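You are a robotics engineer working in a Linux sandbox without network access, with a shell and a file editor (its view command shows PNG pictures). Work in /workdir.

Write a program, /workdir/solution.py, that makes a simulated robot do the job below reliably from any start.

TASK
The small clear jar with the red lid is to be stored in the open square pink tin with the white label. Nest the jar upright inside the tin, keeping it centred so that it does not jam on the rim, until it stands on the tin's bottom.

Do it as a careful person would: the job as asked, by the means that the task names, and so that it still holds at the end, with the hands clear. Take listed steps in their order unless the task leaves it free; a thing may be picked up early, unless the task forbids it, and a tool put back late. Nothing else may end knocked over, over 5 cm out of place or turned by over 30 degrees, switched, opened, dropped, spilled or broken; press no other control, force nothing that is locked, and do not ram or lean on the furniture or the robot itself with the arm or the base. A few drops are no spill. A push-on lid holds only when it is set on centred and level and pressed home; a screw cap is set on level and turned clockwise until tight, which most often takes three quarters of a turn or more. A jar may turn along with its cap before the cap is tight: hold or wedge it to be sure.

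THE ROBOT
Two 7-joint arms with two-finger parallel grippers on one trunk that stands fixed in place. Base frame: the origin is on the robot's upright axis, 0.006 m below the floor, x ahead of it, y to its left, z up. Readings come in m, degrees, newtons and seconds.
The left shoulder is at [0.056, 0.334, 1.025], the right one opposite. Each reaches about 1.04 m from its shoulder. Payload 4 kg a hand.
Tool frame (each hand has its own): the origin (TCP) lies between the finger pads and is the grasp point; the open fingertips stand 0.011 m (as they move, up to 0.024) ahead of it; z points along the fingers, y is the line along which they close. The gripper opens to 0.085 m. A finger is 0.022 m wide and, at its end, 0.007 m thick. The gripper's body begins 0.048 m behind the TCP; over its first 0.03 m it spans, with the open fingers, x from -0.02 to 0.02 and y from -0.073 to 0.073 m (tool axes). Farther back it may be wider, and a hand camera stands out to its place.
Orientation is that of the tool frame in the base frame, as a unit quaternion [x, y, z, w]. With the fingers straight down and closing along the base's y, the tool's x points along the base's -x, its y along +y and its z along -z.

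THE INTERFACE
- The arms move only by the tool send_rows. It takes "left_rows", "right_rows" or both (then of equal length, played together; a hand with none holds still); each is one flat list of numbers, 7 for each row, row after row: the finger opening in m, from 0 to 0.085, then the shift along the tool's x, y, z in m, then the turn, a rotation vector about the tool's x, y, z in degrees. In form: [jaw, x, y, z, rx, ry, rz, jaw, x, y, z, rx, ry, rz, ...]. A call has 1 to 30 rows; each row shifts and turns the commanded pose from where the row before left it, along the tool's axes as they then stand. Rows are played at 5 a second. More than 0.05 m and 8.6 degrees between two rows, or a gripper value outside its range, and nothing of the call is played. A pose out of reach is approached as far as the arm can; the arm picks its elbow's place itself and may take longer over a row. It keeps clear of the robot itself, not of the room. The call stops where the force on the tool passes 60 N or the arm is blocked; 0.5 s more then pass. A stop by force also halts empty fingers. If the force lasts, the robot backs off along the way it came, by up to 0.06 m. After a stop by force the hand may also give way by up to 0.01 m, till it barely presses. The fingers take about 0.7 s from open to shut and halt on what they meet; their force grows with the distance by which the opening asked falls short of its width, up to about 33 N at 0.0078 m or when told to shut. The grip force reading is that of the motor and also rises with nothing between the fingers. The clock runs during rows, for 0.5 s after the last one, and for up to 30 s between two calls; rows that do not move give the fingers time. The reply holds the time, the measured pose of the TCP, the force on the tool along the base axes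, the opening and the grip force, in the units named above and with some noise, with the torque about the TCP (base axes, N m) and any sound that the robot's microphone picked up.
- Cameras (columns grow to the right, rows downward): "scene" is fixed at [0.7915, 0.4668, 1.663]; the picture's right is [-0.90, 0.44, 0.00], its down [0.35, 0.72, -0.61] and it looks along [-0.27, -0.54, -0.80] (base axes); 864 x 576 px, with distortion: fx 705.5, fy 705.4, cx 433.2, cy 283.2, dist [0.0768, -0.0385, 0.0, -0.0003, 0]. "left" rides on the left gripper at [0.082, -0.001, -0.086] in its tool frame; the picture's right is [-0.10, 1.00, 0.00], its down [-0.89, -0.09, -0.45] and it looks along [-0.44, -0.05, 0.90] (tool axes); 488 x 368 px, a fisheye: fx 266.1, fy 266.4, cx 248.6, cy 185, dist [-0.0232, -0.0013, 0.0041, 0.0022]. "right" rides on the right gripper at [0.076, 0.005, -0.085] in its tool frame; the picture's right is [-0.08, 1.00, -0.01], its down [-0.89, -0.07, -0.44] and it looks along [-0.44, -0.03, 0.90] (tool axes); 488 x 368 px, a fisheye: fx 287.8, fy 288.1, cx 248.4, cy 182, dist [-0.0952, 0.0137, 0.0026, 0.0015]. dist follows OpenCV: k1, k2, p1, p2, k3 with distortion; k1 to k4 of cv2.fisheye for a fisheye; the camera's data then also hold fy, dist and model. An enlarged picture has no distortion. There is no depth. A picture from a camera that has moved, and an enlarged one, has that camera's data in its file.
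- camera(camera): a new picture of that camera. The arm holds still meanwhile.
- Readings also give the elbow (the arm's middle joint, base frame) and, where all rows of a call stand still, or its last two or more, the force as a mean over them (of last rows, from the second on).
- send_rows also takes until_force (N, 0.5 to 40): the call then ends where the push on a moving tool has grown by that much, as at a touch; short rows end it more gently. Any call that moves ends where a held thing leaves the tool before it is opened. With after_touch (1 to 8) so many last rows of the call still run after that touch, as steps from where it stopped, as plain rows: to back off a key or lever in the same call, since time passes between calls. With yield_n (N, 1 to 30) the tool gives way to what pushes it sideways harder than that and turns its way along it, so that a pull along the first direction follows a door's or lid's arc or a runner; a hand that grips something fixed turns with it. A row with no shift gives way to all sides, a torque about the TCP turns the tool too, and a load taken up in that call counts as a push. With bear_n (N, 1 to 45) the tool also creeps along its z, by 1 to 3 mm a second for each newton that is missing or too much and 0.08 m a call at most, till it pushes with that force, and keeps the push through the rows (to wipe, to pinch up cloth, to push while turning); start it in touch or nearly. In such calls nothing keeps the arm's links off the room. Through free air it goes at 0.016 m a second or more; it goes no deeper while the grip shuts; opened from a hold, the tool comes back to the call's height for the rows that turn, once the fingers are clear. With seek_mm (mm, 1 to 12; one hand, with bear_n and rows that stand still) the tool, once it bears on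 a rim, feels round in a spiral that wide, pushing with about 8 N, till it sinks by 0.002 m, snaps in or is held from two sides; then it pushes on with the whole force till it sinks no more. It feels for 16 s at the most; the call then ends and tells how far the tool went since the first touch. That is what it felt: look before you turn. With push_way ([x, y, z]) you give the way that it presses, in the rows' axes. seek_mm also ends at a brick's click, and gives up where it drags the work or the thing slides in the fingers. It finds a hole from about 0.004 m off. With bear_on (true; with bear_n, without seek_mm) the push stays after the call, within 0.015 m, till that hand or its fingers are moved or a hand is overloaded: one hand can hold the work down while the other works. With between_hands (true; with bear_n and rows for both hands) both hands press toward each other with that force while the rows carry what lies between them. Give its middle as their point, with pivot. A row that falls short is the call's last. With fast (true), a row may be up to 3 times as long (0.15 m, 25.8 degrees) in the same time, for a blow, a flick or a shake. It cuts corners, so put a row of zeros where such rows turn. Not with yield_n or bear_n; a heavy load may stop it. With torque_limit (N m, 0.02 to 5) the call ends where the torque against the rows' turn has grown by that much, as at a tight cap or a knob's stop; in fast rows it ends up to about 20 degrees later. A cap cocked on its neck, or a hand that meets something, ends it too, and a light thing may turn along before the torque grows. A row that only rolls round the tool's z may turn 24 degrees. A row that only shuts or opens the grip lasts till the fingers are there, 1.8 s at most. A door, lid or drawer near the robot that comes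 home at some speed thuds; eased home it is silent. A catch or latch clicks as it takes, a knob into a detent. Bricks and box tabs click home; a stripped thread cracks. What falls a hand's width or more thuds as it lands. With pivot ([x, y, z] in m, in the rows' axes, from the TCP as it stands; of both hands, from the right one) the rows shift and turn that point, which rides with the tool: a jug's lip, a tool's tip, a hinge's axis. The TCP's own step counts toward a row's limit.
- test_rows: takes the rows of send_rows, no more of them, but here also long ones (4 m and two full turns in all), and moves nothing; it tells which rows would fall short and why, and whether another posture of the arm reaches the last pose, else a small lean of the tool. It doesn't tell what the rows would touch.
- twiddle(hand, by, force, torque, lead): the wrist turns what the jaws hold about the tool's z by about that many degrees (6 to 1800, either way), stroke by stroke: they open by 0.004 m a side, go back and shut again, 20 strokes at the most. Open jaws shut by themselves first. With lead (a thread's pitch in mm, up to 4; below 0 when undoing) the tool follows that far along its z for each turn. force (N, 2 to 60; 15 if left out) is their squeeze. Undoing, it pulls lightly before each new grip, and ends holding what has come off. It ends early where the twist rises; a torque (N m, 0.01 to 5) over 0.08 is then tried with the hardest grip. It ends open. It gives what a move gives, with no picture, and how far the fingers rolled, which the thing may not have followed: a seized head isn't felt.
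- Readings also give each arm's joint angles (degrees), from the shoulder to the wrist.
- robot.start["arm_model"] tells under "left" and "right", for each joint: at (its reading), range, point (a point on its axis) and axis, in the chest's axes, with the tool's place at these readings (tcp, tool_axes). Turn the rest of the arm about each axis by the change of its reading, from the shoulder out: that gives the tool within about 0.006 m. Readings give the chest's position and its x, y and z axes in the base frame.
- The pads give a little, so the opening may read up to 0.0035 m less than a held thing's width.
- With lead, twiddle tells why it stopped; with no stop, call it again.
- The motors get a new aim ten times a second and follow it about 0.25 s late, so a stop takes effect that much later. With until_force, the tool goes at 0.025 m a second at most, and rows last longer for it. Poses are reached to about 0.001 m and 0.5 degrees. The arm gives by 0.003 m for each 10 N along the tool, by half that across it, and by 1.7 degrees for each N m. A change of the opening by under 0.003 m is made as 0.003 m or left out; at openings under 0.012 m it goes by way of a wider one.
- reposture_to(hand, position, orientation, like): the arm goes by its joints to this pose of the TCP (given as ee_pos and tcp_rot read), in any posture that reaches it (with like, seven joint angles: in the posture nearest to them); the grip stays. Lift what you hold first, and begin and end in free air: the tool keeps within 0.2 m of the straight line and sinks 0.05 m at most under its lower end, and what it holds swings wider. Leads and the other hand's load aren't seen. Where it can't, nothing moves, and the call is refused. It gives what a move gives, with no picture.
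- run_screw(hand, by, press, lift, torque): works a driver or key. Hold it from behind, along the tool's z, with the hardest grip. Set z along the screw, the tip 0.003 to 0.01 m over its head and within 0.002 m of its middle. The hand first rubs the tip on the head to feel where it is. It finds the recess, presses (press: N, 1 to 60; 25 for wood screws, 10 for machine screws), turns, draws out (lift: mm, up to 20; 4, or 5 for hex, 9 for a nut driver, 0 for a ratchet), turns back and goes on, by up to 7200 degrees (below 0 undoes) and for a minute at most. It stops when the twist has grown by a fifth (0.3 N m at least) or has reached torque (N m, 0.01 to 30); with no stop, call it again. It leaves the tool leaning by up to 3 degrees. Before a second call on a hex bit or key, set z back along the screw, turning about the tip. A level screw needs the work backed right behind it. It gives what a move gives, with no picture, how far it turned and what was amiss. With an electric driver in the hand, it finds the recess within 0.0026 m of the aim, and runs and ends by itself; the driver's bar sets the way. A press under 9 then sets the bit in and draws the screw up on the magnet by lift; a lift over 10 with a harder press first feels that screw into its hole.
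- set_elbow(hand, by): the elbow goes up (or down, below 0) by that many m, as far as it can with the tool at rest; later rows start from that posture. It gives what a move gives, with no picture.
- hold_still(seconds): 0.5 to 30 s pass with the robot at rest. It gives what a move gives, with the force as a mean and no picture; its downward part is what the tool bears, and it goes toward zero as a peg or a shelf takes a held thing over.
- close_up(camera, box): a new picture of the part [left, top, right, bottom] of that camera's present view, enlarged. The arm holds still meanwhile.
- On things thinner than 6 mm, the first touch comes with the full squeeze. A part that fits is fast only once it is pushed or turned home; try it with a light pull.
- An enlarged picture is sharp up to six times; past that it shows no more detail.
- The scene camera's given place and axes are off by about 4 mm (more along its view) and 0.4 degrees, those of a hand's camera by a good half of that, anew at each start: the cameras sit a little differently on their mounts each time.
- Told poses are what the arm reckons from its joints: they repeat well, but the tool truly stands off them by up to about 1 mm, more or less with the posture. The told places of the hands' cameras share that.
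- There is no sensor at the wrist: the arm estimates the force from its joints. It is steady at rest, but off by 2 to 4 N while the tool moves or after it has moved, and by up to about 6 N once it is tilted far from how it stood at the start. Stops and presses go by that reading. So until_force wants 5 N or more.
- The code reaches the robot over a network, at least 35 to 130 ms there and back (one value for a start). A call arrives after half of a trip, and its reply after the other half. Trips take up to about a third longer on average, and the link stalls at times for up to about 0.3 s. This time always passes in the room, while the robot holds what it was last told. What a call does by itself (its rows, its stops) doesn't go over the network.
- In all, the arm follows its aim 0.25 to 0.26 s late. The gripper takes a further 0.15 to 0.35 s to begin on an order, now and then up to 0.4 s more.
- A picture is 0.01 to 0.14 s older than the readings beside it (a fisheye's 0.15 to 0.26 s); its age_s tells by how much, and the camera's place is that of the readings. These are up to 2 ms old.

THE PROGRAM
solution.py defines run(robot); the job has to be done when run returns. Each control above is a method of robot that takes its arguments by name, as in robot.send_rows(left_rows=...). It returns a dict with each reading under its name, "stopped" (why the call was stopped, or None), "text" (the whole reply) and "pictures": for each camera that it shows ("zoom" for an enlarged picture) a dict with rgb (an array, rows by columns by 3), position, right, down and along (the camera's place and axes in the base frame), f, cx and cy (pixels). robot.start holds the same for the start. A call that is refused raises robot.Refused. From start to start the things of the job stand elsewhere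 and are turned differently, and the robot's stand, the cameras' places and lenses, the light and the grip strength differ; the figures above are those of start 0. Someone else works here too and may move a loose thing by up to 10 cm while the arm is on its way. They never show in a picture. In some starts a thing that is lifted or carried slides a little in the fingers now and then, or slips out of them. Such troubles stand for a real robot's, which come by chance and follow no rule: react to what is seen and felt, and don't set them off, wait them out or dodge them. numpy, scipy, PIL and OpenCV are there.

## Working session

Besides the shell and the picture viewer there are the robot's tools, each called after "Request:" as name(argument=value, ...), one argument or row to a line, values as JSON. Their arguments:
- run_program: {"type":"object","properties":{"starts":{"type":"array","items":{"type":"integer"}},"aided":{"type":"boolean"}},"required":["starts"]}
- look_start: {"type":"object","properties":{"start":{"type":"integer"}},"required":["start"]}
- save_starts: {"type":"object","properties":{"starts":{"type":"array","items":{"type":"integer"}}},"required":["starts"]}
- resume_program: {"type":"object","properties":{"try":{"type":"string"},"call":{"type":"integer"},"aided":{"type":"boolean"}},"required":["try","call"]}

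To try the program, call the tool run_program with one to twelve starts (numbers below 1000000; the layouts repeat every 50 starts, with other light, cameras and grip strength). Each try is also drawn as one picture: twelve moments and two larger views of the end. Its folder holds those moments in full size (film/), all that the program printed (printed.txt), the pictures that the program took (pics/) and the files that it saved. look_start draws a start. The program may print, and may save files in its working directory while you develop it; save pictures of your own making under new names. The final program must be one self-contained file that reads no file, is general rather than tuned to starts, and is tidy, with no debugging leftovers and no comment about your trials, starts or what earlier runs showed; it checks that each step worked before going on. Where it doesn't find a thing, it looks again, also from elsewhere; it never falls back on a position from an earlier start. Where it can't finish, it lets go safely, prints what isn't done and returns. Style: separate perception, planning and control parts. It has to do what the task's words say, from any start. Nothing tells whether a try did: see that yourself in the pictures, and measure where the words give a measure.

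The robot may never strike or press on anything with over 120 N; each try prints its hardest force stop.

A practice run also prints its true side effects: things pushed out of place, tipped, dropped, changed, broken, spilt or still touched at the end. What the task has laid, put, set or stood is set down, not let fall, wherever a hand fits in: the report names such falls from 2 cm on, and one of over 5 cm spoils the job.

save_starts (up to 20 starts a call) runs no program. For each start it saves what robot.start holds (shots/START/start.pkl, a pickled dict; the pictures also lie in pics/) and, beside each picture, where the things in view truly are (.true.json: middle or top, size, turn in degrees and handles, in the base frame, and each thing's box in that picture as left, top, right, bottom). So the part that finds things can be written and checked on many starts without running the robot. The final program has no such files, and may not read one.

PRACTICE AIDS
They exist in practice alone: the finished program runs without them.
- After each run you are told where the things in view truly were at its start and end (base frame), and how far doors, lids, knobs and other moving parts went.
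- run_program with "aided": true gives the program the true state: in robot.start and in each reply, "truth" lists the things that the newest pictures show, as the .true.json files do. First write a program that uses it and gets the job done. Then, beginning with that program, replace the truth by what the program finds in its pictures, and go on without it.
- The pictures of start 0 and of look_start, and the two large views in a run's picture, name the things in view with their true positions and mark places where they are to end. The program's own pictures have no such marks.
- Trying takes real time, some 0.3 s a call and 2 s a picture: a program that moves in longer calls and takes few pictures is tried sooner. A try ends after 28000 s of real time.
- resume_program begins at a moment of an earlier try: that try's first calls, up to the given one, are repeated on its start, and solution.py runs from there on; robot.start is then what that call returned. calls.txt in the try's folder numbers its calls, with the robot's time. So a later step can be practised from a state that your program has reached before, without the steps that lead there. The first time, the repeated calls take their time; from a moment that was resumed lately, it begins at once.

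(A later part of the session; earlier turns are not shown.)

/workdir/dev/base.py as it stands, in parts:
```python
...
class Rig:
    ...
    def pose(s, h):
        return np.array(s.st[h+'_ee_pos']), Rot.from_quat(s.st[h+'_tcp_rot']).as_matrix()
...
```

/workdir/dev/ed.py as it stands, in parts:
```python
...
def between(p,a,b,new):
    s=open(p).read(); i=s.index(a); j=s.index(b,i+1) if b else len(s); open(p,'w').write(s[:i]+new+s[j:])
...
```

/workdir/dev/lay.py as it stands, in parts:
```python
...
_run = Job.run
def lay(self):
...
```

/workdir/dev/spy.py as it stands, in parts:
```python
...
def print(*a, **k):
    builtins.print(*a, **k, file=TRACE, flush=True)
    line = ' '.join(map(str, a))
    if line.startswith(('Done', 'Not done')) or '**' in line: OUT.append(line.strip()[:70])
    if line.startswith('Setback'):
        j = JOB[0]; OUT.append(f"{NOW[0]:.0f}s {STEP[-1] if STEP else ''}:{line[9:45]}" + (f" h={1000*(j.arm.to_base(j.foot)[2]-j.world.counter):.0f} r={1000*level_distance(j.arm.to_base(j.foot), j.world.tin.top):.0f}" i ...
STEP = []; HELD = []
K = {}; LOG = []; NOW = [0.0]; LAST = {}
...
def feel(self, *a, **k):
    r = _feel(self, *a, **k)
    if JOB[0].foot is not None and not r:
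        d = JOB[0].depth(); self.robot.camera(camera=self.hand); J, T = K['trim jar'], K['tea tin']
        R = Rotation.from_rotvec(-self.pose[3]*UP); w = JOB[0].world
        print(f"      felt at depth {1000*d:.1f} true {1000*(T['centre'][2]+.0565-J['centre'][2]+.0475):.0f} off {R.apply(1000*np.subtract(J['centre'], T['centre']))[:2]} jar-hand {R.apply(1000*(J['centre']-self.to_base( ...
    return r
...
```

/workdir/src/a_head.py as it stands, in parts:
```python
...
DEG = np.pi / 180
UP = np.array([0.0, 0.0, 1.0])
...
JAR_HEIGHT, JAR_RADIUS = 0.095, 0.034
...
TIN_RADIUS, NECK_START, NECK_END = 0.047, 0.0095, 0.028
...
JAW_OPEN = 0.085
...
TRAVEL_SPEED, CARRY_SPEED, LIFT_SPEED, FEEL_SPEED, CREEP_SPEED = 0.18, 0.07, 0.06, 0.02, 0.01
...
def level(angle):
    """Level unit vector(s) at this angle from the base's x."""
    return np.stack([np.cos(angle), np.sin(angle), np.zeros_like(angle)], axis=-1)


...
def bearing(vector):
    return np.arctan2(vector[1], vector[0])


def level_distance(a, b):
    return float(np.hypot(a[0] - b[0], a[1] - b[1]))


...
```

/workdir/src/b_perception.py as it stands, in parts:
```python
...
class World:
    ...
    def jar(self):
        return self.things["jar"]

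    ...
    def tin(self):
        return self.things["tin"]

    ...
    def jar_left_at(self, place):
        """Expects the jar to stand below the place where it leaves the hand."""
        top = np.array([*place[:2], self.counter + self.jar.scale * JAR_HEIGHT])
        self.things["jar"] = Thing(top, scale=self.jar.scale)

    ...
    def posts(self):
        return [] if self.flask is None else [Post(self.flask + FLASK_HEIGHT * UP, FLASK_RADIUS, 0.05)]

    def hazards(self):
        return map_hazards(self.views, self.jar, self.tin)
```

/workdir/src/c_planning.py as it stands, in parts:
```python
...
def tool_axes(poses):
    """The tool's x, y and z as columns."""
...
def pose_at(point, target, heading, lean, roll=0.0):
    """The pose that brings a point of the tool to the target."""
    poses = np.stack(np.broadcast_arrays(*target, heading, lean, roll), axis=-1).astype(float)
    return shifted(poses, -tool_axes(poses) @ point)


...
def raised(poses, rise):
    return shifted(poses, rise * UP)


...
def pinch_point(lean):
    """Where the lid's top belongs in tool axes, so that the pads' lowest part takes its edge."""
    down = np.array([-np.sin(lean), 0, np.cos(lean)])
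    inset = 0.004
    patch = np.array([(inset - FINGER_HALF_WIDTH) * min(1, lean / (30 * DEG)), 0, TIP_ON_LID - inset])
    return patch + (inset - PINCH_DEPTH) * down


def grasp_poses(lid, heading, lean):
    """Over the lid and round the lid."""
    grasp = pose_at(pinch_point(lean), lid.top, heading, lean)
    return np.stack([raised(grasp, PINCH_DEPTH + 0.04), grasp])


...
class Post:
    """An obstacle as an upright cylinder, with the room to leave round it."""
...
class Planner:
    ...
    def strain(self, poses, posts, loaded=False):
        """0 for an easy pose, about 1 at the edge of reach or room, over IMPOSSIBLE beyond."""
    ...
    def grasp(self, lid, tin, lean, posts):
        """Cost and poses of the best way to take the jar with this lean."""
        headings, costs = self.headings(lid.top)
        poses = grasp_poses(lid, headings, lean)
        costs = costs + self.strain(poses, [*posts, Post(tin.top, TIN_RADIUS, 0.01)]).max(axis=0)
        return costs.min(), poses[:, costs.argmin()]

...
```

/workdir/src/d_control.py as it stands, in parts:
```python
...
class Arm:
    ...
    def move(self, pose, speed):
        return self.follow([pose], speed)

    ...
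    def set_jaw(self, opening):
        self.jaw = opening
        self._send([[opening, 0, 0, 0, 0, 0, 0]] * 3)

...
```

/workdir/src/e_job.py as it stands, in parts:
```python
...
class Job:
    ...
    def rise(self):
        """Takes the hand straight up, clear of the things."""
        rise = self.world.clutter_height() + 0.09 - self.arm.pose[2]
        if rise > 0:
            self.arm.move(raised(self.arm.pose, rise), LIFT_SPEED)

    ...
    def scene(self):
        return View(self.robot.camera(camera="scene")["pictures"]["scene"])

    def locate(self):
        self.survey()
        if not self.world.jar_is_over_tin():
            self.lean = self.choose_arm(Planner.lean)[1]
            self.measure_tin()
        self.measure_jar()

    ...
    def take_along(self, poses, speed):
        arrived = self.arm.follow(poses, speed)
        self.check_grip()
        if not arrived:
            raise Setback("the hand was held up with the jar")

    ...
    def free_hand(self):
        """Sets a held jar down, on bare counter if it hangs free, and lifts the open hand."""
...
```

```bash
cd /workdir && cat src/d_control.py src/e_job.py; cat dev/build.sh dev/lay.py dev/spy.py dev/ed.py
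```

```text
# ---------------------------------------------------------------------------
# Control
# ---------------------------------------------------------------------------

class Arm:
    """One arm: its readings, its moves, its fingers and its camera."""

    def __init__(self, robot, hand):
        self.robot, self.hand = robot, hand
        self.planner = Planner(robot.start, hand)
        self.reading = robot.start
        self.jaw = JAW_OPEN
        self.camera_score, self.camera_shift = 0.0, np.zeros(3)
        self.joint_signs = np.sign(np.array(robot.start["arm_model"][hand]["axis"])[:, 2])
        self._aim_at_posture()

    @property
    def tcp(self):
        return np.array(self.reading[f"{self.hand}_ee_pos"])

    @property
    def axes(self):
        return Rotation.from_quat(self.reading[f"{self.hand}_tcp_rot"]).as_matrix()

    @property
    def opening(self):
        return self.reading[f"{self.hand}_opening"]

    @property
    def joints(self):
        return np.array(self.reading[f"{self.hand}_joint angles"]) * DEG

    @property
    def direction(self):
        return bearing(self.tcp - self.planner.shoulder)

    def to_base(self, point):
        return self.tcp + self.axes @ point

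    def to_tool(self, point):
        return (point - self.tcp) @ self.axes

    def _aim_at_reading(self, near_heading):
        x, y, z = self.axes.T
        heading = near_heading + wrap(bearing(y) + np.pi / 2 - near_heading, 2 * np.pi)
        self.pose = np.array([*self.tcp, heading, np.arctan2(x[2], -z[2]), -np.arcsin(y[2])])

    def _aim_at_posture(self):
        """Headings are counted on through whole turns, as the last joint is."""
        self._aim_at_reading(self.direction + self.joints[6] * self.joint_signs[6])

    def _send(self, rows, **options):
        rows = {f"{self.hand}_rows": [float(value) for row in rows for value in row]}
        self.reading = self.robot.send_rows(**rows, **options)

    def _arrives(self):
        if np.linalg.norm(self.tcp - self.pose[:3]) > 0.004:
            self.reading = self.robot.hold_still(seconds=0.5)
        return np.linalg.norm(self.tcp - self.pose[:3]) < 0.006

    def follow(self, poses, speed, **options):
        """Goes through these poses; False if it was stopped or fell short."""
        steps = []
        for origin, goal in zip([self.pose, *poses], poses):
            shift, turn = np.linalg.norm((goal - origin)[:3]), np.linalg.norm((goal - origin)[3:])
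            count = int(max(shift / (speed * ROW_TIME), turn / ROW_TURN)) + 1
            steps.extend(np.linspace(origin, goal, count + 1)[1:])
        for first in range(0, len(steps), ROWS_PER_CALL):
            rows = []
            for pose in steps[first:first + ROWS_PER_CALL]:
                axes = tool_axes(self.pose)
                turn = Rotation.from_matrix(axes.T @ tool_axes(pose)).as_rotvec()
                rows.append([self.jaw, *(pose - self.pose)[:3] @ axes, *turn / DEG])
                self.pose = pose
            self._send(rows, **options)
            if self.reading["stopped"] or not self._arrives():
                self._aim_at_reading(self.pose[3])
                return False
        return True

    def move(self, pose, speed):
        return self.follow([pose], speed)

    def feel(self, pose, speed, forces=(TOUCH_FORCE, TOUCH_FORCE)):
        """Goes toward the pose; False if it touched something or lost what it held.

        The force reading is rough and may stop it for nothing, so each of the forces gets a try.
        """
        opening = self.opening
        return any(self.follow([pose], speed, until_force=force)
                   for force in forces if self.opening > opening - 0.004)

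    def is_twisted(self):
        return self.joints[1] < 2 * DEG or abs(self.joints[2]) > 60 * DEG or abs(self.joints[4]) > 90 * DEG

    def untwist(self):
        """Goes by the joints to the posture with the elbow straight up, the TCP staying in place."""
        pose = np.array([*self.tcp, self.direction, 0.0, 0.0])
        plain = [float(self.direction * self.joint_signs[0] / DEG), 0, 0, 80, 0, 100, 0]
        self.reading = self.robot.reposture_to(hand=self.hand, position=self.tcp.tolist(), like=plain,
                                               orientation=Rotation.from_matrix(tool_axes(pose)).as_quat().tolist())
        self._aim_at_posture()

    def set_jaw(self, opening):
        self.jaw = opening
        self._send([[opening, 0, 0, 0, 0, 0, 0]] * 3)

    def look(self):
        """A view from the hand at rest; the open pads in it show where the camera really sits."""
        self.reading = self.robot.hold_still(seconds=0.5)
        picture = self.robot.camera(camera=self.hand)["pictures"][self.hand]
        if self.camera_score < 0.7 and self.opening > JAW_OPEN - 0.001:
            score, shift = fit_camera_shift(View(picture), self.tcp, self.axes)
            if score > max(self.camera_score, 0.5):
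                self.camera_score, self.camera_shift = score, shift
        return View(picture, self.axes @ self.camera_shift)

    def look_closely(self, box):
        picture = self.robot.close_up(camera=self.hand, box=box)["pictures"]["zoom"]
        return View(picture, self.axes @ self.camera_shift)


# ---------------------------------------------------------------------------
# The job
# ---------------------------------------------------------------------------

class Setback(Exception):
    """A step did not work. The job frees its hand, looks at things anew and tries again."""


class Job:
    def __init__(self, robot):
        self.robot = robot
        self.world = World()
        self.arm, self.idle = Arm(robot, "left"), Arm(robot, "right")
        self.lean = EASY_LEAN
        self.width = None       # of the jar, where it is held
        self.foot = None        # middle of the jar's base in tool axes, while it is held
        self.jar_axis = None    # from the lid to the base, in tool axes
        self.aloft = False      # the held jar hangs free, neither standing nor down in the tin

    def run(self):
        patience = PATIENCE
        while True:
            try:
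                self.attempt()
                print("Done: the jar stands upright on the tin's bottom.")
                return
            except (Setback, self.robot.Refused) as setback:
                print(f"Setback: {setback}.")
                patience -= 1 if self.foot is not None else 3
                with suppress(self.robot.Refused):
                    self.free_hand()
                if patience <= 0:
                    print(f"Not done: the jar does not stand in the tin, as {setback}.")
                    return

    def attempt(self):
        world = self.world
        self.locate()
        if world.jar.lying:
            self.stand_up()
            self.locate()
            if world.jar.lying:
                raise Setback("the jar lies on its side")
        if not world.jar_is_sunk():
            self.grasp()
            if not world.jar_is_over_tin():
                self.carry()
            self.enter_tin()
            self.lower()
            self.release()
        self.seat()
        self.rise()

    # Moving about

    def posts(self, arm):
        """The tall things that this arm has to go round."""
        other = self.idle if arm is self.arm else self.arm
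        return [*self.world.posts(), Post(other.tcp + 0.4 * UP, 0.07, 0.04)]

    def go(self, goal, arm=None):
        """Moves an empty hand above all the low things and round the tall ones."""
        arm = arm or self.arm
        low_things = Post(self.world.clutter_height() * UP, np.inf, 0.015)
        way = arm.planner.route(arm.pose, goal, [*self.posts(arm), low_things])
        if way is None:
            raise Setback("the hand has no clear way")
        if not arm.follow(way, TRAVEL_SPEED):
            raise Setback("the hand was held up on its way")

    def rise(self):
        """Takes the hand straight up, clear of the things."""
        rise = self.world.clutter_height() + 0.09 - self.arm.pose[2]
        if rise > 0:
            self.arm.move(raised(self.arm.pose, rise), LIFT_SPEED)

    def untwist(self, arm):
        """A twisted arm would run into the end of a joint, so it is drawn in and straightened out."""
        if arm.is_twisted():
            self.go(arm.planner.drawn_in(np.clip(arm.direction, -0.3, 0.3), arm.pose[3]), arm)
            with suppress(self.robot.Refused):
                arm.untwist()

    def vantage(self, target, distance, heading):
        return self.arm.planner.vantage(target, distance, heading, self.lean, self.posts(self.arm))

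    def plan(self, step):
        """The poses of a planner's step, for where the things now stand."""
        cost, poses = step(self.world.jar, self.world.tin, self.lean, self.posts(self.arm))
        if cost >= IMPOSSIBLE:
            raise Setback("the hand cannot get at the things as they stand")
        return poses

    # Finding and measuring

    def scene(self):
        return View(self.robot.camera(camera="scene")["pictures"]["scene"])

    def locate(self):
        self.survey()
        if not self.world.jar_is_over_tin():
            self.lean = self.choose_arm(Planner.lean)[1]
            self.measure_tin()
        self.measure_jar()

    def survey(self):
        """Finds the things roughly, from further places if need be."""
        for lookout in [None, *LOOKOUTS]:
            if lookout:
                target = np.array([*lookout, self.world.counter])
                self.ready_arms([target])
                self.go(self.vantage(target, 0.5, bearing(target - self.arm.planner.shoulder)))
            missing = self.world.survey([self.scene(), self.arm.look(), self.idle.look()])
            if not missing:
                return
        raise Setback(f"no upright {' and no '.join(missing)} is to be seen")

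    def choose_arm(self, step):
        """Readies the arm for which a planner's step costs less, and returns what the step gives for it."""
        world = self.world
        plans = {arm: step(arm.planner, world.jar, world.tin, world.posts()) for arm in (self.arm, self.idle)}
        if plans[self.idle][0] < plans[self.arm][0]:
            self.arm, self.idle = self.idle, self.arm
        self.ready_arms([world.jar.top, world.tin.top])
        return plans[self.arm]

    def ready_arms(self, targets):
        """Parks the idle arm away from the targets and gives the working one a plain posture."""
        parking = self.idle.planner.parking(self.robot.start["pictures"]["scene"]["position"], targets)
        try:
            self.go(parking, self.idle)
        except Setback:
            self.untwist(self.idle)
            self.go(parking, self.idle)
        self.untwist(self.arm)

    def watch(self, name, vantage):
        """Measures a thing from vantage(), going after it if it was moved: (camera place, Thing)."""
        for _ in range(4):
            expected = self.world.things[name]
            self.go(vantage())
            view = self.arm.look()
            self.world.add_views([view])
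            rough = self.world.spot(name, view) or self.world.spot(name, self.scene())
            if rough is None:
                break
            if level_distance(rough.top, expected.top) < 0.03:
                exact = rough if rough.lying else self.fit(name, view, rough)
                if exact:
                    self.world.things[name] = exact
                    return view.position, exact
        self.world.forget(name)
        raise Setback(f"the {name} is not where it seemed to be")

    def fit(self, name, view, rough):
        """The thing placed exactly in an enlarged part of the hand's view; or None."""
        box = view.box_around(rough.top, 0.06)
        return box and FITS[name](self.arm.look_closely(box), rough)

    def measure(self, name, vantage):
        """Two looks from different distances give a thing's place and its size."""
        for _ in range(3):
            thing = triangulate([self.watch(name, partial(vantage, distance)) for distance in (FAR, NEAR)])
            if thing:
                self.world.note_measured(name, thing)
                return
        self.world.forget(name)
        raise Setback(f"two looks at the {name} disagree")

    def measure_tin(self):
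        def vantage(distance):
            poses = self.arm.planner.nesting(world.jar, world.tin, self.lean, self.posts(self.arm))[1]
            return self.vantage(world.tin.top, distance, poses[0, 3])

        world = self.world
        self.measure("tin", vantage)

    def measure_jar(self):
        """Ends with the hand over the lid, ready to take it, unless the jar lies or is down in the tin."""
        def vantage(distance):
            if world.jar_is_sunk() or world.jar.lying:
                return self.vantage(np.array([*world.jar.top[:2], world.tin.top[2]]), distance, self.arm.pose[3])
            self.lean = self.arm.planner.lean(world.jar, world.tin, self.posts(self.arm))[1]
            if distance == NEAR:
                return self.plan(self.arm.planner.grasp)[0]
            poses = self.arm.planner.grasp(world.jar, world.tin, self.lean, self.posts(self.arm))[1]
            return self.vantage(world.jar.top, distance, poses[0, 3])

        world = self.world
        self.measure("jar", vantage)

    def check_tin(self, view):
        """Makes sure that the view does not show the tin at another place."""
        tin = self.world.seen("tin", view)
        if tin and level_distance(tin.top, self.world.tin.top) > 0.035:
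            self.world.things["tin"] = tin
            raise Setback("the tin has been moved")

    def lid_at(self, top):
        """The lid as the hand sees it from close by, about at this place."""
        lid = self.fit("jar", self.arm.look(), replace(self.world.jar, top=top))
        if lid is None or np.linalg.norm(lid.top - top) > PINCH_DEPTH:
            raise Setback("the lid is not where it belongs at the fingers")
        return lid

    def find_foot(self):
        """The held jar may have slid in the fingers. Returns by how much."""
        before = self.foot
        self.foot = self.arm.to_tool(self.lid_at(self.arm.to_base(before - self.jar_axis)).top) + self.jar_axis
        return np.linalg.norm(self.foot - before)

    # Handling the jar

    def take_hold(self, radius, foot):
        """Shuts the fingers on a part of the jar with this nominal radius."""
        self.width, self.foot, self.aloft = 2 * radius * self.world.jar.scale, foot, False
        self.arm.set_jaw(0.0)
        self.check_grip()

    def holds_jar(self):
        return abs(self.arm.opening - self.width) < 0.005

    def check_grip(self):
        if not self.holds_jar():
            raise Setback("the jar is not in the fingers")

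    def take_along(self, poses, speed):
        arrived = self.arm.follow(poses, speed)
        self.check_grip()
        if not arrived:
            raise Setback("the hand was held up with the jar")
< truncated lines 355-378 >
...  self.jar_axis = -jar.scale * JAR_HEIGHT * UP @ arm.axes
        self.take_hold(LID_RADIUS, pinch_point(self.lean) + self.jar_axis)

    def carry(self):
        """Takes the jar low over the counter to beside the tin, then up and over its mouth."""
        arm, world = self.arm, self.world
        over = self.plan(arm.planner.nesting)[0]
        lifted = raised(arm.pose, max(world.counter + CARRY_HEIGHT - arm.to_base(self.foot)[2], 0.01))
        way = arm.planner.carry(lifted, over, world.tin, self.posts(arm), world.hazards())
        if way is None:
            raise Setback("the jar has no clear way to the tin")
        self.check_tin(self.scene())
        self.take_along([lifted], LIFT_SPEED)
        self.aloft = True
        self.take_along(way, CARRY_SPEED)
        self.check_tin(self.scene())
        if self.find_foot() > PINCH_DEPTH / 2:
            raise Setback("the jar has slid too far in the fingers")
        over = pose_at(self.foot, world.tin.top + RIM_GAP * UP, *over[3:])
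        self.take_along([raised(arm.pose, over[2] - arm.pose[2])], CARRY_SPEED)
        self.take_along([over], CARRY_SPEED)
        self.check_tin(self.scene())

    def depth(self):
        """How far the held jar's base is below the tin's rim."""
        return self.world.tin.top[2] - self.arm.to_base(self.foot)[2]

    def enter_tin(self):
        """Gets the jar's base through the tin's neck, where it passes only upright and at certain turns."""
        arm = self.arm
        self.find_foot()
        sag = arm.to_base(self.foot) - arm.pose[:3] - tool_axes(arm.pose) @ self.foot
        mouth, heading, lean = self.world.tin.top - sag, *arm.pose[3:5]
        for twist in TWISTS:
            passes = partial(self.passes_neck, mouth, heading + twist)
            if passes(lean) or (not self.aloft and self.rock(passes, lean)):
                return
        raise Setback("the jar catches on the tin's rim")

    def passes_neck(self, mouth, heading, lean):
        """Eases the jar off what it touches, turns it like this and feels down into the mouth."""
        arm = self.arm
        clear = mouth - max(-0.006, self.depth() - 0.004) * UP
        self.take_along([pose_at(self.foot, clear, *arm.pose[3:])], FEEL_SPEED)
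        self.take_along([pose_at(self.foot, clear, heading, lean)], FEEL_SPEED)
        passed = arm.feel(raised(arm.pose, self.depth() - NECK_END), CREEP_SPEED, [TOUCH_FORCE])
        self.check_grip()
        if not passed:
            self.find_foot()
        self.aloft = self.depth() < NECK_START
        return passed

    def rock(self, passes, lean):
        """A jar that wedges in the neck hangs askew. It is leant the way that lets it deeper."""
        step = ROCK
        for _ in range(ROCKS):
            before, lean = self.depth(), lean + step
            if passes(lean):
                return True
            if self.depth() < before:
                step = -step
        return False

    def lower(self):
        """Lowers the jar until the fingers meet the tin's corners."""
        def fingers_at(height):
            return raised(arm.pose, self.world.tin.top[2] + height - arm.to_base(fingertip(TIP_ON_LID))[2])

        arm = self.arm
        went_down = arm.feel(fingers_at(0.004), FEEL_SPEED, [TOUCH_FORCE, TOUCH_FORCE, PUSH_FORCE])
        self.check_grip()
        if not went_down:
            raise Setback("the jar sticks on its way down")
        met_nothing = arm.feel(fingers_at(-0.018), CREEP_SPEED, [TOUCH_FORCE])
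        self.check_grip()
        if met_nothing:
            raise Setback("the fingers did not meet the tin")

    def release(self):
        """Opens just enough to free the lid, so that the fingers do not wedge in the tin."""
        self.world.jar_left_at(self.arm.to_base(self.foot))
        self.foot = None
        self.arm.set_jaw(min(self.arm.opening + RELEASE_GAP, JAW_OPEN))
        self.arm.move(raised(self.arm.pose, 0.06), LIFT_SPEED)
        self.arm.set_jaw(JAW_OPEN)

    def seat(self):
        """Makes sure that the jar is down: by sight, or else by a push with the fingertips."""
        arm, world = self.arm, self.world
        self.go(self.vantage(world.tin.top, NEAR, arm.pose[3]))
        view = arm.look()
        lid = self.fit("jar", view, world.jar)
        if lid is None:
            raise Setback("the lid is not to be seen in the tin")
        world.things["jar"] = lid
        rim = self.fit("tin", view, replace(world.tin, top=np.array([*lid.top[:2], world.tin.top[2]])))
        if not (rim and world.jar_is_sunk()):
            raise Setback("the jar is not down in the tin")
        if world.jar.top[2] < world.nested_height() + 0.003:
            return
        tip = fingertip(TIP_WHEN_SHUT)
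        over = pose_at(tip, world.jar.top + 0.015 * UP, *arm.pose[3:])
        arm.set_jaw(0.0)
        self.go(raised(over, 0.03))
        arm.move(over, LIFT_SPEED)
        arm.feel(raised(over, world.nested_height() - world.jar.top[2] - 0.023), CREEP_SPEED, [PUSH_FORCE])
        reached = arm.to_base(tip)[2]
        if reached > world.nested_height() + 0.004:
            raise Setback("the jar sticks above the tin's bottom")

    def free_hand(self):
        """Sets a held jar down, on bare counter if it hangs free, and lifts the open hand."""
        arm, world = self.arm, self.world
        if self.foot is not None:
            if self.holds_jar() and self.aloft:
                lifted = raised(arm.pose, RIM_GAP)
                drop = arm.to_base(self.foot)[2] + RIM_GAP - world.counter
                spot = arm.planner.resting(lifted, drop, world.tin, self.posts(arm), world.hazards())
                arm.follow([lifted, spot], LIFT_SPEED)
            if self.holds_jar():
                arm.feel(raised(arm.pose, world.counter - 0.008 - arm.to_base(self.foot)[2]), FEEL_SPEED)
            self.release()
        self.rise()
        arm.set_jaw(JAW_OPEN)


def run(robot):
    Job(robot).run()
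#!/bin/sh
cd /workdir
cat src/a_head.py src/b_perception.py src/c_planning.py src/d_control.py src/e_job.py "$@" > solution.py
python3 -c "import ast;ast.parse(open('solution.py').read())" && wc -l solution.py

# ---- development injection: lay the jar on its side first ----
def lying_err(j):
    t = j.world.jar; return f"lying={t.lying} yaw {t.yaw/DEG:.0f} centre err {1000*(t.top-.0475*t.axis-K['trim jar']['centre'])} q={j.arm.joints/DEG}"
traced('locate', lambda j, r: lying_err(j))
traced('take_hold', lambda j, r, *a: f"o={j.arm.opening} pose {j.arm.pose[3:]/DEG} q={j.arm.joints/DEG}")
_release = Job.release
def release(self):
    self.arm.look(); self.scene(); print(f"      before release tilt {K['trim jar']['tilt']} z {1000*(K['trim jar']['centre'][2]-K['tea tin']['foot_top_z'][0]):.0f} pose {self.arm.pose[3:]/DEG} q={self.arm.joints/DEG}"); _release(self)
Job.release = release
def stood(j, r):
    j.scene(); OUT.append(f"STOOD {K['trim jar']['tilt']}"); return f"tilt {K['trim jar']['tilt']}"
traced('stand_up', stood)
_run = Job.run
def lay(self):
    rng = np.random.default_rng(int(1e4*abs(self.robot.start['left_ee_pos'][0]))); w = self.world
    for _ in range(3):
        try:
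            self.locate(); arm = self.arm; hz = w.hazards(); posts = [*self.posts(arm), Post(w.tin.top, TIN_RADIUS, .04)]
            for i in range(20000):
                a = rng.uniform(0, 2*np.pi); d = rng.normal(size=3)*[1, 1, 0]*(0 if i < 100 else .03+i/40000); p = w.jar.top+d; e = p+.09*level(a)
                g = grasp_poses(replace(w.jar, top=p), arm.pose[3], self.lean)[1]
                if max(hz(p)*(i >= 100), hz(e), hz(p+.13*level(a))/3) < .03+i/50000 and min(level_distance(e, w.tin.top), level_distance(e, w.flask)) > .14 and min(level_distance(e, x.planner.shoulder) for x in (arm, self.idle)) < .8 and arm.planner.strain(np.array([*np.linspace(arm.pose, g, 6), shifted(g, .05*level(a)), shifted(g, -.06*level(a))]), posts, True).max() < 2: break
            print('lay', i, d, a/DEG)
            if i >= 100:
                self.grasp(); self.take_along([raised(arm.pose, .045), raised(g, .045)], CARRY_SPEED); arm.feel(raised(g, -.003), FEEL_SPEED); self.release()
            arm.set_jaw(0.03); b = shifted(g, -.065*level(a))
            arm.follow([raised(b, .06), b], LIFT_SPEED); arm.follow([shifted(g, .045*level(a))], .1); self.rise(); arm.set_jaw(JAW_OPEN)
            w.jar_left_at(p); self.scene(); OUT.append(f"LAID {K['trim jar']['tilt']}"); break
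        except Setback as e:
            print('prelude', e); self.free_hand()
    _run(self)
Job.run = lay


# ---- development logging ----
import pickle, time, traceback
np.set_printoptions(precision=1, suppress=True, linewidth=200)
import builtins
TRACE = open('trace.txt', 'w'); OUT = []
def print(*a, **k):
    builtins.print(*a, **k, file=TRACE, flush=True)
    line = ' '.join(map(str, a))
    if line.startswith(('Done', 'Not done')) or '**' in line: OUT.append(line.strip()[:70])
    if line.startswith('Setback'):
        j = JOB[0]; OUT.append(f"{NOW[0]:.0f}s {STEP[-1] if STEP else ''}:{line[9:45]}" + (f" h={1000*(j.arm.to_base(j.foot)[2]-j.world.counter):.0f} r={1000*level_distance(j.arm.to_base(j.foot), j.world.tin.top):.0f}" if j.foot is not None else '')); STEP.clear()
STEP = []; HELD = []
K = {}; LOG = []; NOW = [0.0]; LAST = {}
def top_of(n):
    t = K[{'jar': 'trim jar', 'tin': 'tea tin'}[n]]; return np.array([*t['centre'][:2], t['foot_top_z'][1]])
class Spy:
    def __init__(s, r):
        s.r = r; s.start = r.start; s.Refused = r.Refused; s.note(r.start); s.st = r.start
    def note(s, rep):
        NOW[0] = rep.get('t', NOW[0])
        for t in rep.get('truth') or []:
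            o = K.get(t['name'])
            if o and 'centre' in t and t['name'] != 'enamel mug' and (t['name'] != 'trim jar' or not HELD) and np.linalg.norm(np.subtract(o['centre'], t['centre'])) > 0.004:
                print(f"   ** t={NOW[0]} {t['name']} moved {1000*np.subtract(t['centre'], o['centre'])} since t={LAST[t['name']]}")
            K[t['name']] = t; LAST[t['name']] = NOW[0]
    def __getattr__(s, n):
        def call(**k):
            rep = getattr(s.r, n)(**k); s.note(rep)
            if rep.get('pictures'): LOG.append((n, k, rep, {a: b for a, b in s.st.items() if a not in ('pictures', 'truth')}, dict(K)))
            else: s.st = rep
            if JOB[0] and JOB[0].foot is not None: HELD.append(1)
            if n == 'send_rows':
                h = 'left' if 'left_rows' in k else 'right'
                extra = [l.split(';')[0].replace('the force on the tool changed by as much as was asked', 'force') for l in rep['text'].split('\n') if not l.startswith(('t:', 'left_', 'right_', 'chest', 'left joints', 'right joints'))]
                if extra: print(f"   t={NOW[0]} F={rep[h+'_contact_force']} o={rep[h+'_opening']}", ' | '.join(extra)[:200])
            return rep
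        return call
def traced(name, after=None):
    old = getattr(Job, name)
    def new(self, *a, **k):
        STEP.append(name); r = old(self, *a, **k); STEP.pop()
        try: print(f"t={NOW[0]} {name}", after(self, r, *a) if after and (K or name in ('choose_arm',)) else '')
        except Exception as e: print(name, 'trace failed', repr(e))
        return r
    setattr(Job, name, new)
def err(n, t): return f"{n} err {1000*(t.top-top_of(n))} s={t.scale:.4f}" + (f" yaw {wrap(t.yaw/DEG-K['tea tin']['yaw'],90):.1f}" if n == 'tin' else f" tilt {K['trim jar']['tilt']}")
traced('survey', lambda j, r: err('jar', j.world.jar) + ' ' + err('tin', j.world.tin) + f" flask {j.world.flask is not None and 100*j.world.flask[:2]} {K.get('flask cup', {}).get('centre')}")
traced('choose_arm', lambda j, r, s: f"{j.arm.hand} cost {r[0]:.1f} park {j.idle.pose[3]/DEG:.0f}")
traced('fit', lambda j, r, n, *a: err(n, r) if r else 'FAILED')
traced('measure', lambda j, r, n, *a: err(n, j.world.things[n]) + f" cam {j.arm.camera_score:.2f} {1000*j.arm.camera_shift}")
traced('find_foot', lambda j, r: f"off {1000*Rotation.from_rotvec([0,-j.lean,0]).inv().apply(j.foot-j.jar_axis-pinch_point(j.lean))} lean {j.lean/DEG:.0f} o={j.arm.opening} g={j.arm.reading[j.arm.hand+'_grasp_force']} q={j.arm.reading[j.arm.hand+'_joint angles']}")
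traced('untwist', lambda j, r, a: f'{a.hand} {a.joints/DEG} {a.pose[3]/DEG:.0f}')
traced('grasp'); traced('carry'); traced('release')
traced('enter_tin', lambda j, r: f"depth {1000*j.depth():.1f} offdiag {wrap(j.arm.pose[3]/DEG-K['tea tin']['yaw']-45,90):.0f}")
def fall(j, r):
    j.arm.look()
    return f"depth {1000*j.depth():.1f} FALL {1000*(K['trim jar']['foot_top_z'][0]-K['tea tin']['foot_top_z'][0]-0.004):.0f}"
traced('lower', fall)
traced('seat', lambda j, r: f"over nested {1000*(j.world.jar.top[2]-j.world.nested_height()):.1f}")
_feel = Arm.feel
def feel(self, *a, **k):
    r = _feel(self, *a, **k)
    if JOB[0].foot is not None and not r:
        d = JOB[0].depth(); self.robot.camera(camera=self.hand); J, T = K['trim jar'], K['tea tin']
        R = Rotation.from_rotvec(-self.pose[3]*UP); w = JOB[0].world
        print(f"      felt at depth {1000*d:.1f} true {1000*(T['centre'][2]+.0565-J['centre'][2]+.0475):.0f} off {R.apply(1000*np.subtract(J['centre'], T['centre']))[:2]} jar-hand {R.apply(1000*(J['centre']-self.to_base(JOB[0].foot)))[:2]} tin-est {R.apply(1000*(T['centre']-w.tin.top))[:2]} tilt {J['tilt']} {T.get('tilt')} relyaw {(J['yaw']-T['yaw'])%18:.0f} tinyaw {T['yaw']} head {self.pose[3]/DEG:.1f} lean {self.pose[4]/DEG:.1f}")
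    return r
Arm.feel = feel
JOB = [None]
_aim = Arm._aim_at_reading
def aim(self, h):
    if hasattr(self, 'pose') and not self.reading.get('stopped'): print(f"      re-aim, tracking error {1000*(self.tcp-self.pose[:3])} q={self.joints/DEG}")
    _aim(self, h)
Arm._aim_at_reading = aim
_carry = Planner.carry
def carry(self, start, over, tin, posts, hz):
    way = _carry(self, start, over, tin, posts, hz); w = JOB[0].world
    c = (w.jar.top+w.tin.top)/2; st = np.arange(-.36, .36, .003); plane = np.stack(np.broadcast_arrays(c[0]-st[:, None], c[1]-st, w.counter), axis=-1)
    im = w.views[0].sample(w.views[0].rgb, plane)[..., ::-1]*0.7; im[..., 2] += 50*hz(plane); im = im.clip(0, 255).astype(np.uint8).copy()
    px = lambda p: (int((c[1]-p[1]+.36)/.003), int((c[0]-p[0]+.36)/.003))
    if way is not None: cv2.polylines(im, [np.array([px(p) for p in (start, *way, over)])], False, (0, 255, 255), 1); cv2.circle(im, px(way[-1]), 11, (0, 255, 255))
    cv2.imwrite(f'map{int(NOW[0]):04d}.png', im); return way
Planner.carry = carry
def run(robot):
    t0 = time.process_time()
    try:
        JOB[0] = Job(Spy(robot)); JOB[0].run()
    finally:
        pickle.dump(LOG, open('log.pkl', 'wb')); builtins.print(' | '.join(OUT))
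def sub(p,a,b):
    s=open(p).read(); assert s.count(a)==1,(p,a,s.count(a)); open(p,'w').write(s.replace(a,b))
def between(p,a,b,new):
    s=open(p).read(); i=s.index(a); j=s.index(b,i+1) if b else len(s); open(p,'w').write(s[:i]+new+s[j:])
H,P,L,C,J=[f'/workdir/src/{f}.py' for f in 'a_head b_perception c_planning d_control e_job'.split()]
```

```bash
cd /workdir && sed -n 222,262p src/e_job.py; ls runs | tail -20; ls runs/028_start262
```

```text
        return abs(self.arm.opening - self.width) < 0.005

    def check_grip(self):
        if not self.holds_jar():
            raise Setback("the jar is not in the fingers")

    def take_along(self, poses, speed):
        arrived = self.arm.follow(poses, speed)
        self.check_grip()
        if not arrived:
            raise Setback("the hand was held up with the jar")

    def stand_up(self):
        """Takes a jar that has fallen over by its body, and sets it upright on bare counter."""
        cost, (pick, *way, put) = self.choose_arm(partial(Planner.righting, hazard_at=self.world.hazards()))
        if cost >= IMPOSSIBLE:
            raise Setback("the jar lies where no hand can stand it up")
        arm, jar = self.arm, self.world.jar
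        self.go(raised(pick, TIN_HEIGHT))
        if not arm.feel(pick, FEEL_SPEED):
            raise Setback("the fingers did not get round the lying jar")
        self.take_hold(JAR_RADIUS, arm.to_tool(jar.top - JAR_HEIGHT * jar.axis))
        self.take_along(way, CARRY_SPEED)
        arm.feel(raised(put, -0.01), CREEP_SPEED)
        self.release()
        self.rise()

    def grasp(self):
        arm, jar = self.arm, self.world.jar
        for gap in (PINCH_DEPTH + 0.005, 0.0):
            if not arm.feel(raised(grasp_poses(jar, arm.pose[3], self.lean)[1], gap), FEEL_SPEED):
                raise Setback("the fingers did not get round the lid")
            jar = self.lid_at(jar.top)
        arm.move(shifted(arm.pose, jar.top - arm.to_base(pinch_point(self.lean))), FEEL_SPEED)
        self.jar_axis = -jar.scale * JAR_HEIGHT * UP @ arm.axes
        self.take_hold(LID_RADIUS, pinch_point(self.lean) + self.jar_axis)

    def carry(self):
        """Takes the jar low over the counter to beside the tin, then up and over its mouth."""
        arm, world = self.arm, self.world
        over = self.plan(arm.planner.nesting)[0]
026_start224
026_start227
027_start105
027_start160
027_start161
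027_start164
027_start212
027_start215
027_start218
027_start221
027_start227
027_start26
027_start3
027_start5
028_start252
028_start255
028_start258
028_start262
028_start271
028_start275
calls.txt
film
film.png
log.pkl
map0079.png
map0127.png
map0172.png
map0213.png
map0255.png
map0310.png
map0352.png
pics
printed.txt
solution.py
trace.txt
```

```bash
cd /workdir && python3 - <<'E'
import sys; sys.path.insert(0,'dev')
from ed import *
between('dev/lay.py', 'def lay(self):', None, '''def lay(self):
    rng = np.random.default_rng(int(1e4*abs(self.robot.start['left_ee_pos'][0]))); w = self.world
    for _ in range(4):
        try:
            self.locate(); arm = self.arm; hz = w.hazards(); posts = [*self.posts(arm), Post(w.tin.top, TIN_RADIUS, .04)]
            if w.jar.lying: break
            g0 = grasp_poses(w.jar, arm.pose[3], self.lean)[1]
            for i in range(20000):
                s = rng.choice([1, -1]); d = rng.normal(size=3)*[1, 1, 0]*(.02+i/20000); p = w.jar.top+d
                h = bearing(p-arm.planner.shoulder)+rng.uniform(-100, 100)*DEG; a = level(h)*-s; e = p+.09*a
                lean = self.lean+s*52*DEG
                if lean > 82*DEG: continue
                foot = pinch_point(self.lean)-JAR_HEIGHT*UP@tool_axes(g0)
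                g = pose_at(foot, np.array([*p[:2], w.counter+.028]), h, lean)
                if max(hz(p), hz(e), hz(p+.13*a)/3) < .03+i/50000 and min(level_distance(x, y) for x in (e, p) for y in (w.tin.top, w.flask)) > .12 and arm.planner.strain(np.array([*np.linspace(raised(g0, .045), raised(g, .04), 6), g]), posts, True).max() < 1.5: break
            print('lay', i, d, s, h/DEG, lean/DEG)
            self.grasp(); self.take_along([raised(arm.pose, .045), raised(g, .04)], CARRY_SPEED); arm.feel(raised(g, -.003), FEEL_SPEED)
            self.foot = None; arm.set_jaw(JAW_OPEN); self.robot.hold_still(seconds=1); self.rise()
            b = arm.pose.copy(); b[4] = self.lean; arm.move(b, TRAVEL_SPEED)
            w.jar_left_at(p); self.scene(); OUT.append(f"LAID {K['trim jar']['tilt']}")
            if K['trim jar']['tilt'] > 60: break
        except Setback as e:
            print('prelude', e); self.free_hand()
    STEP.clear(); _run(self)
Job.run = lay
''')
E
sh dev/build.sh dev/spy.py dev/lay.py
```

```text
1439 solution.py
```

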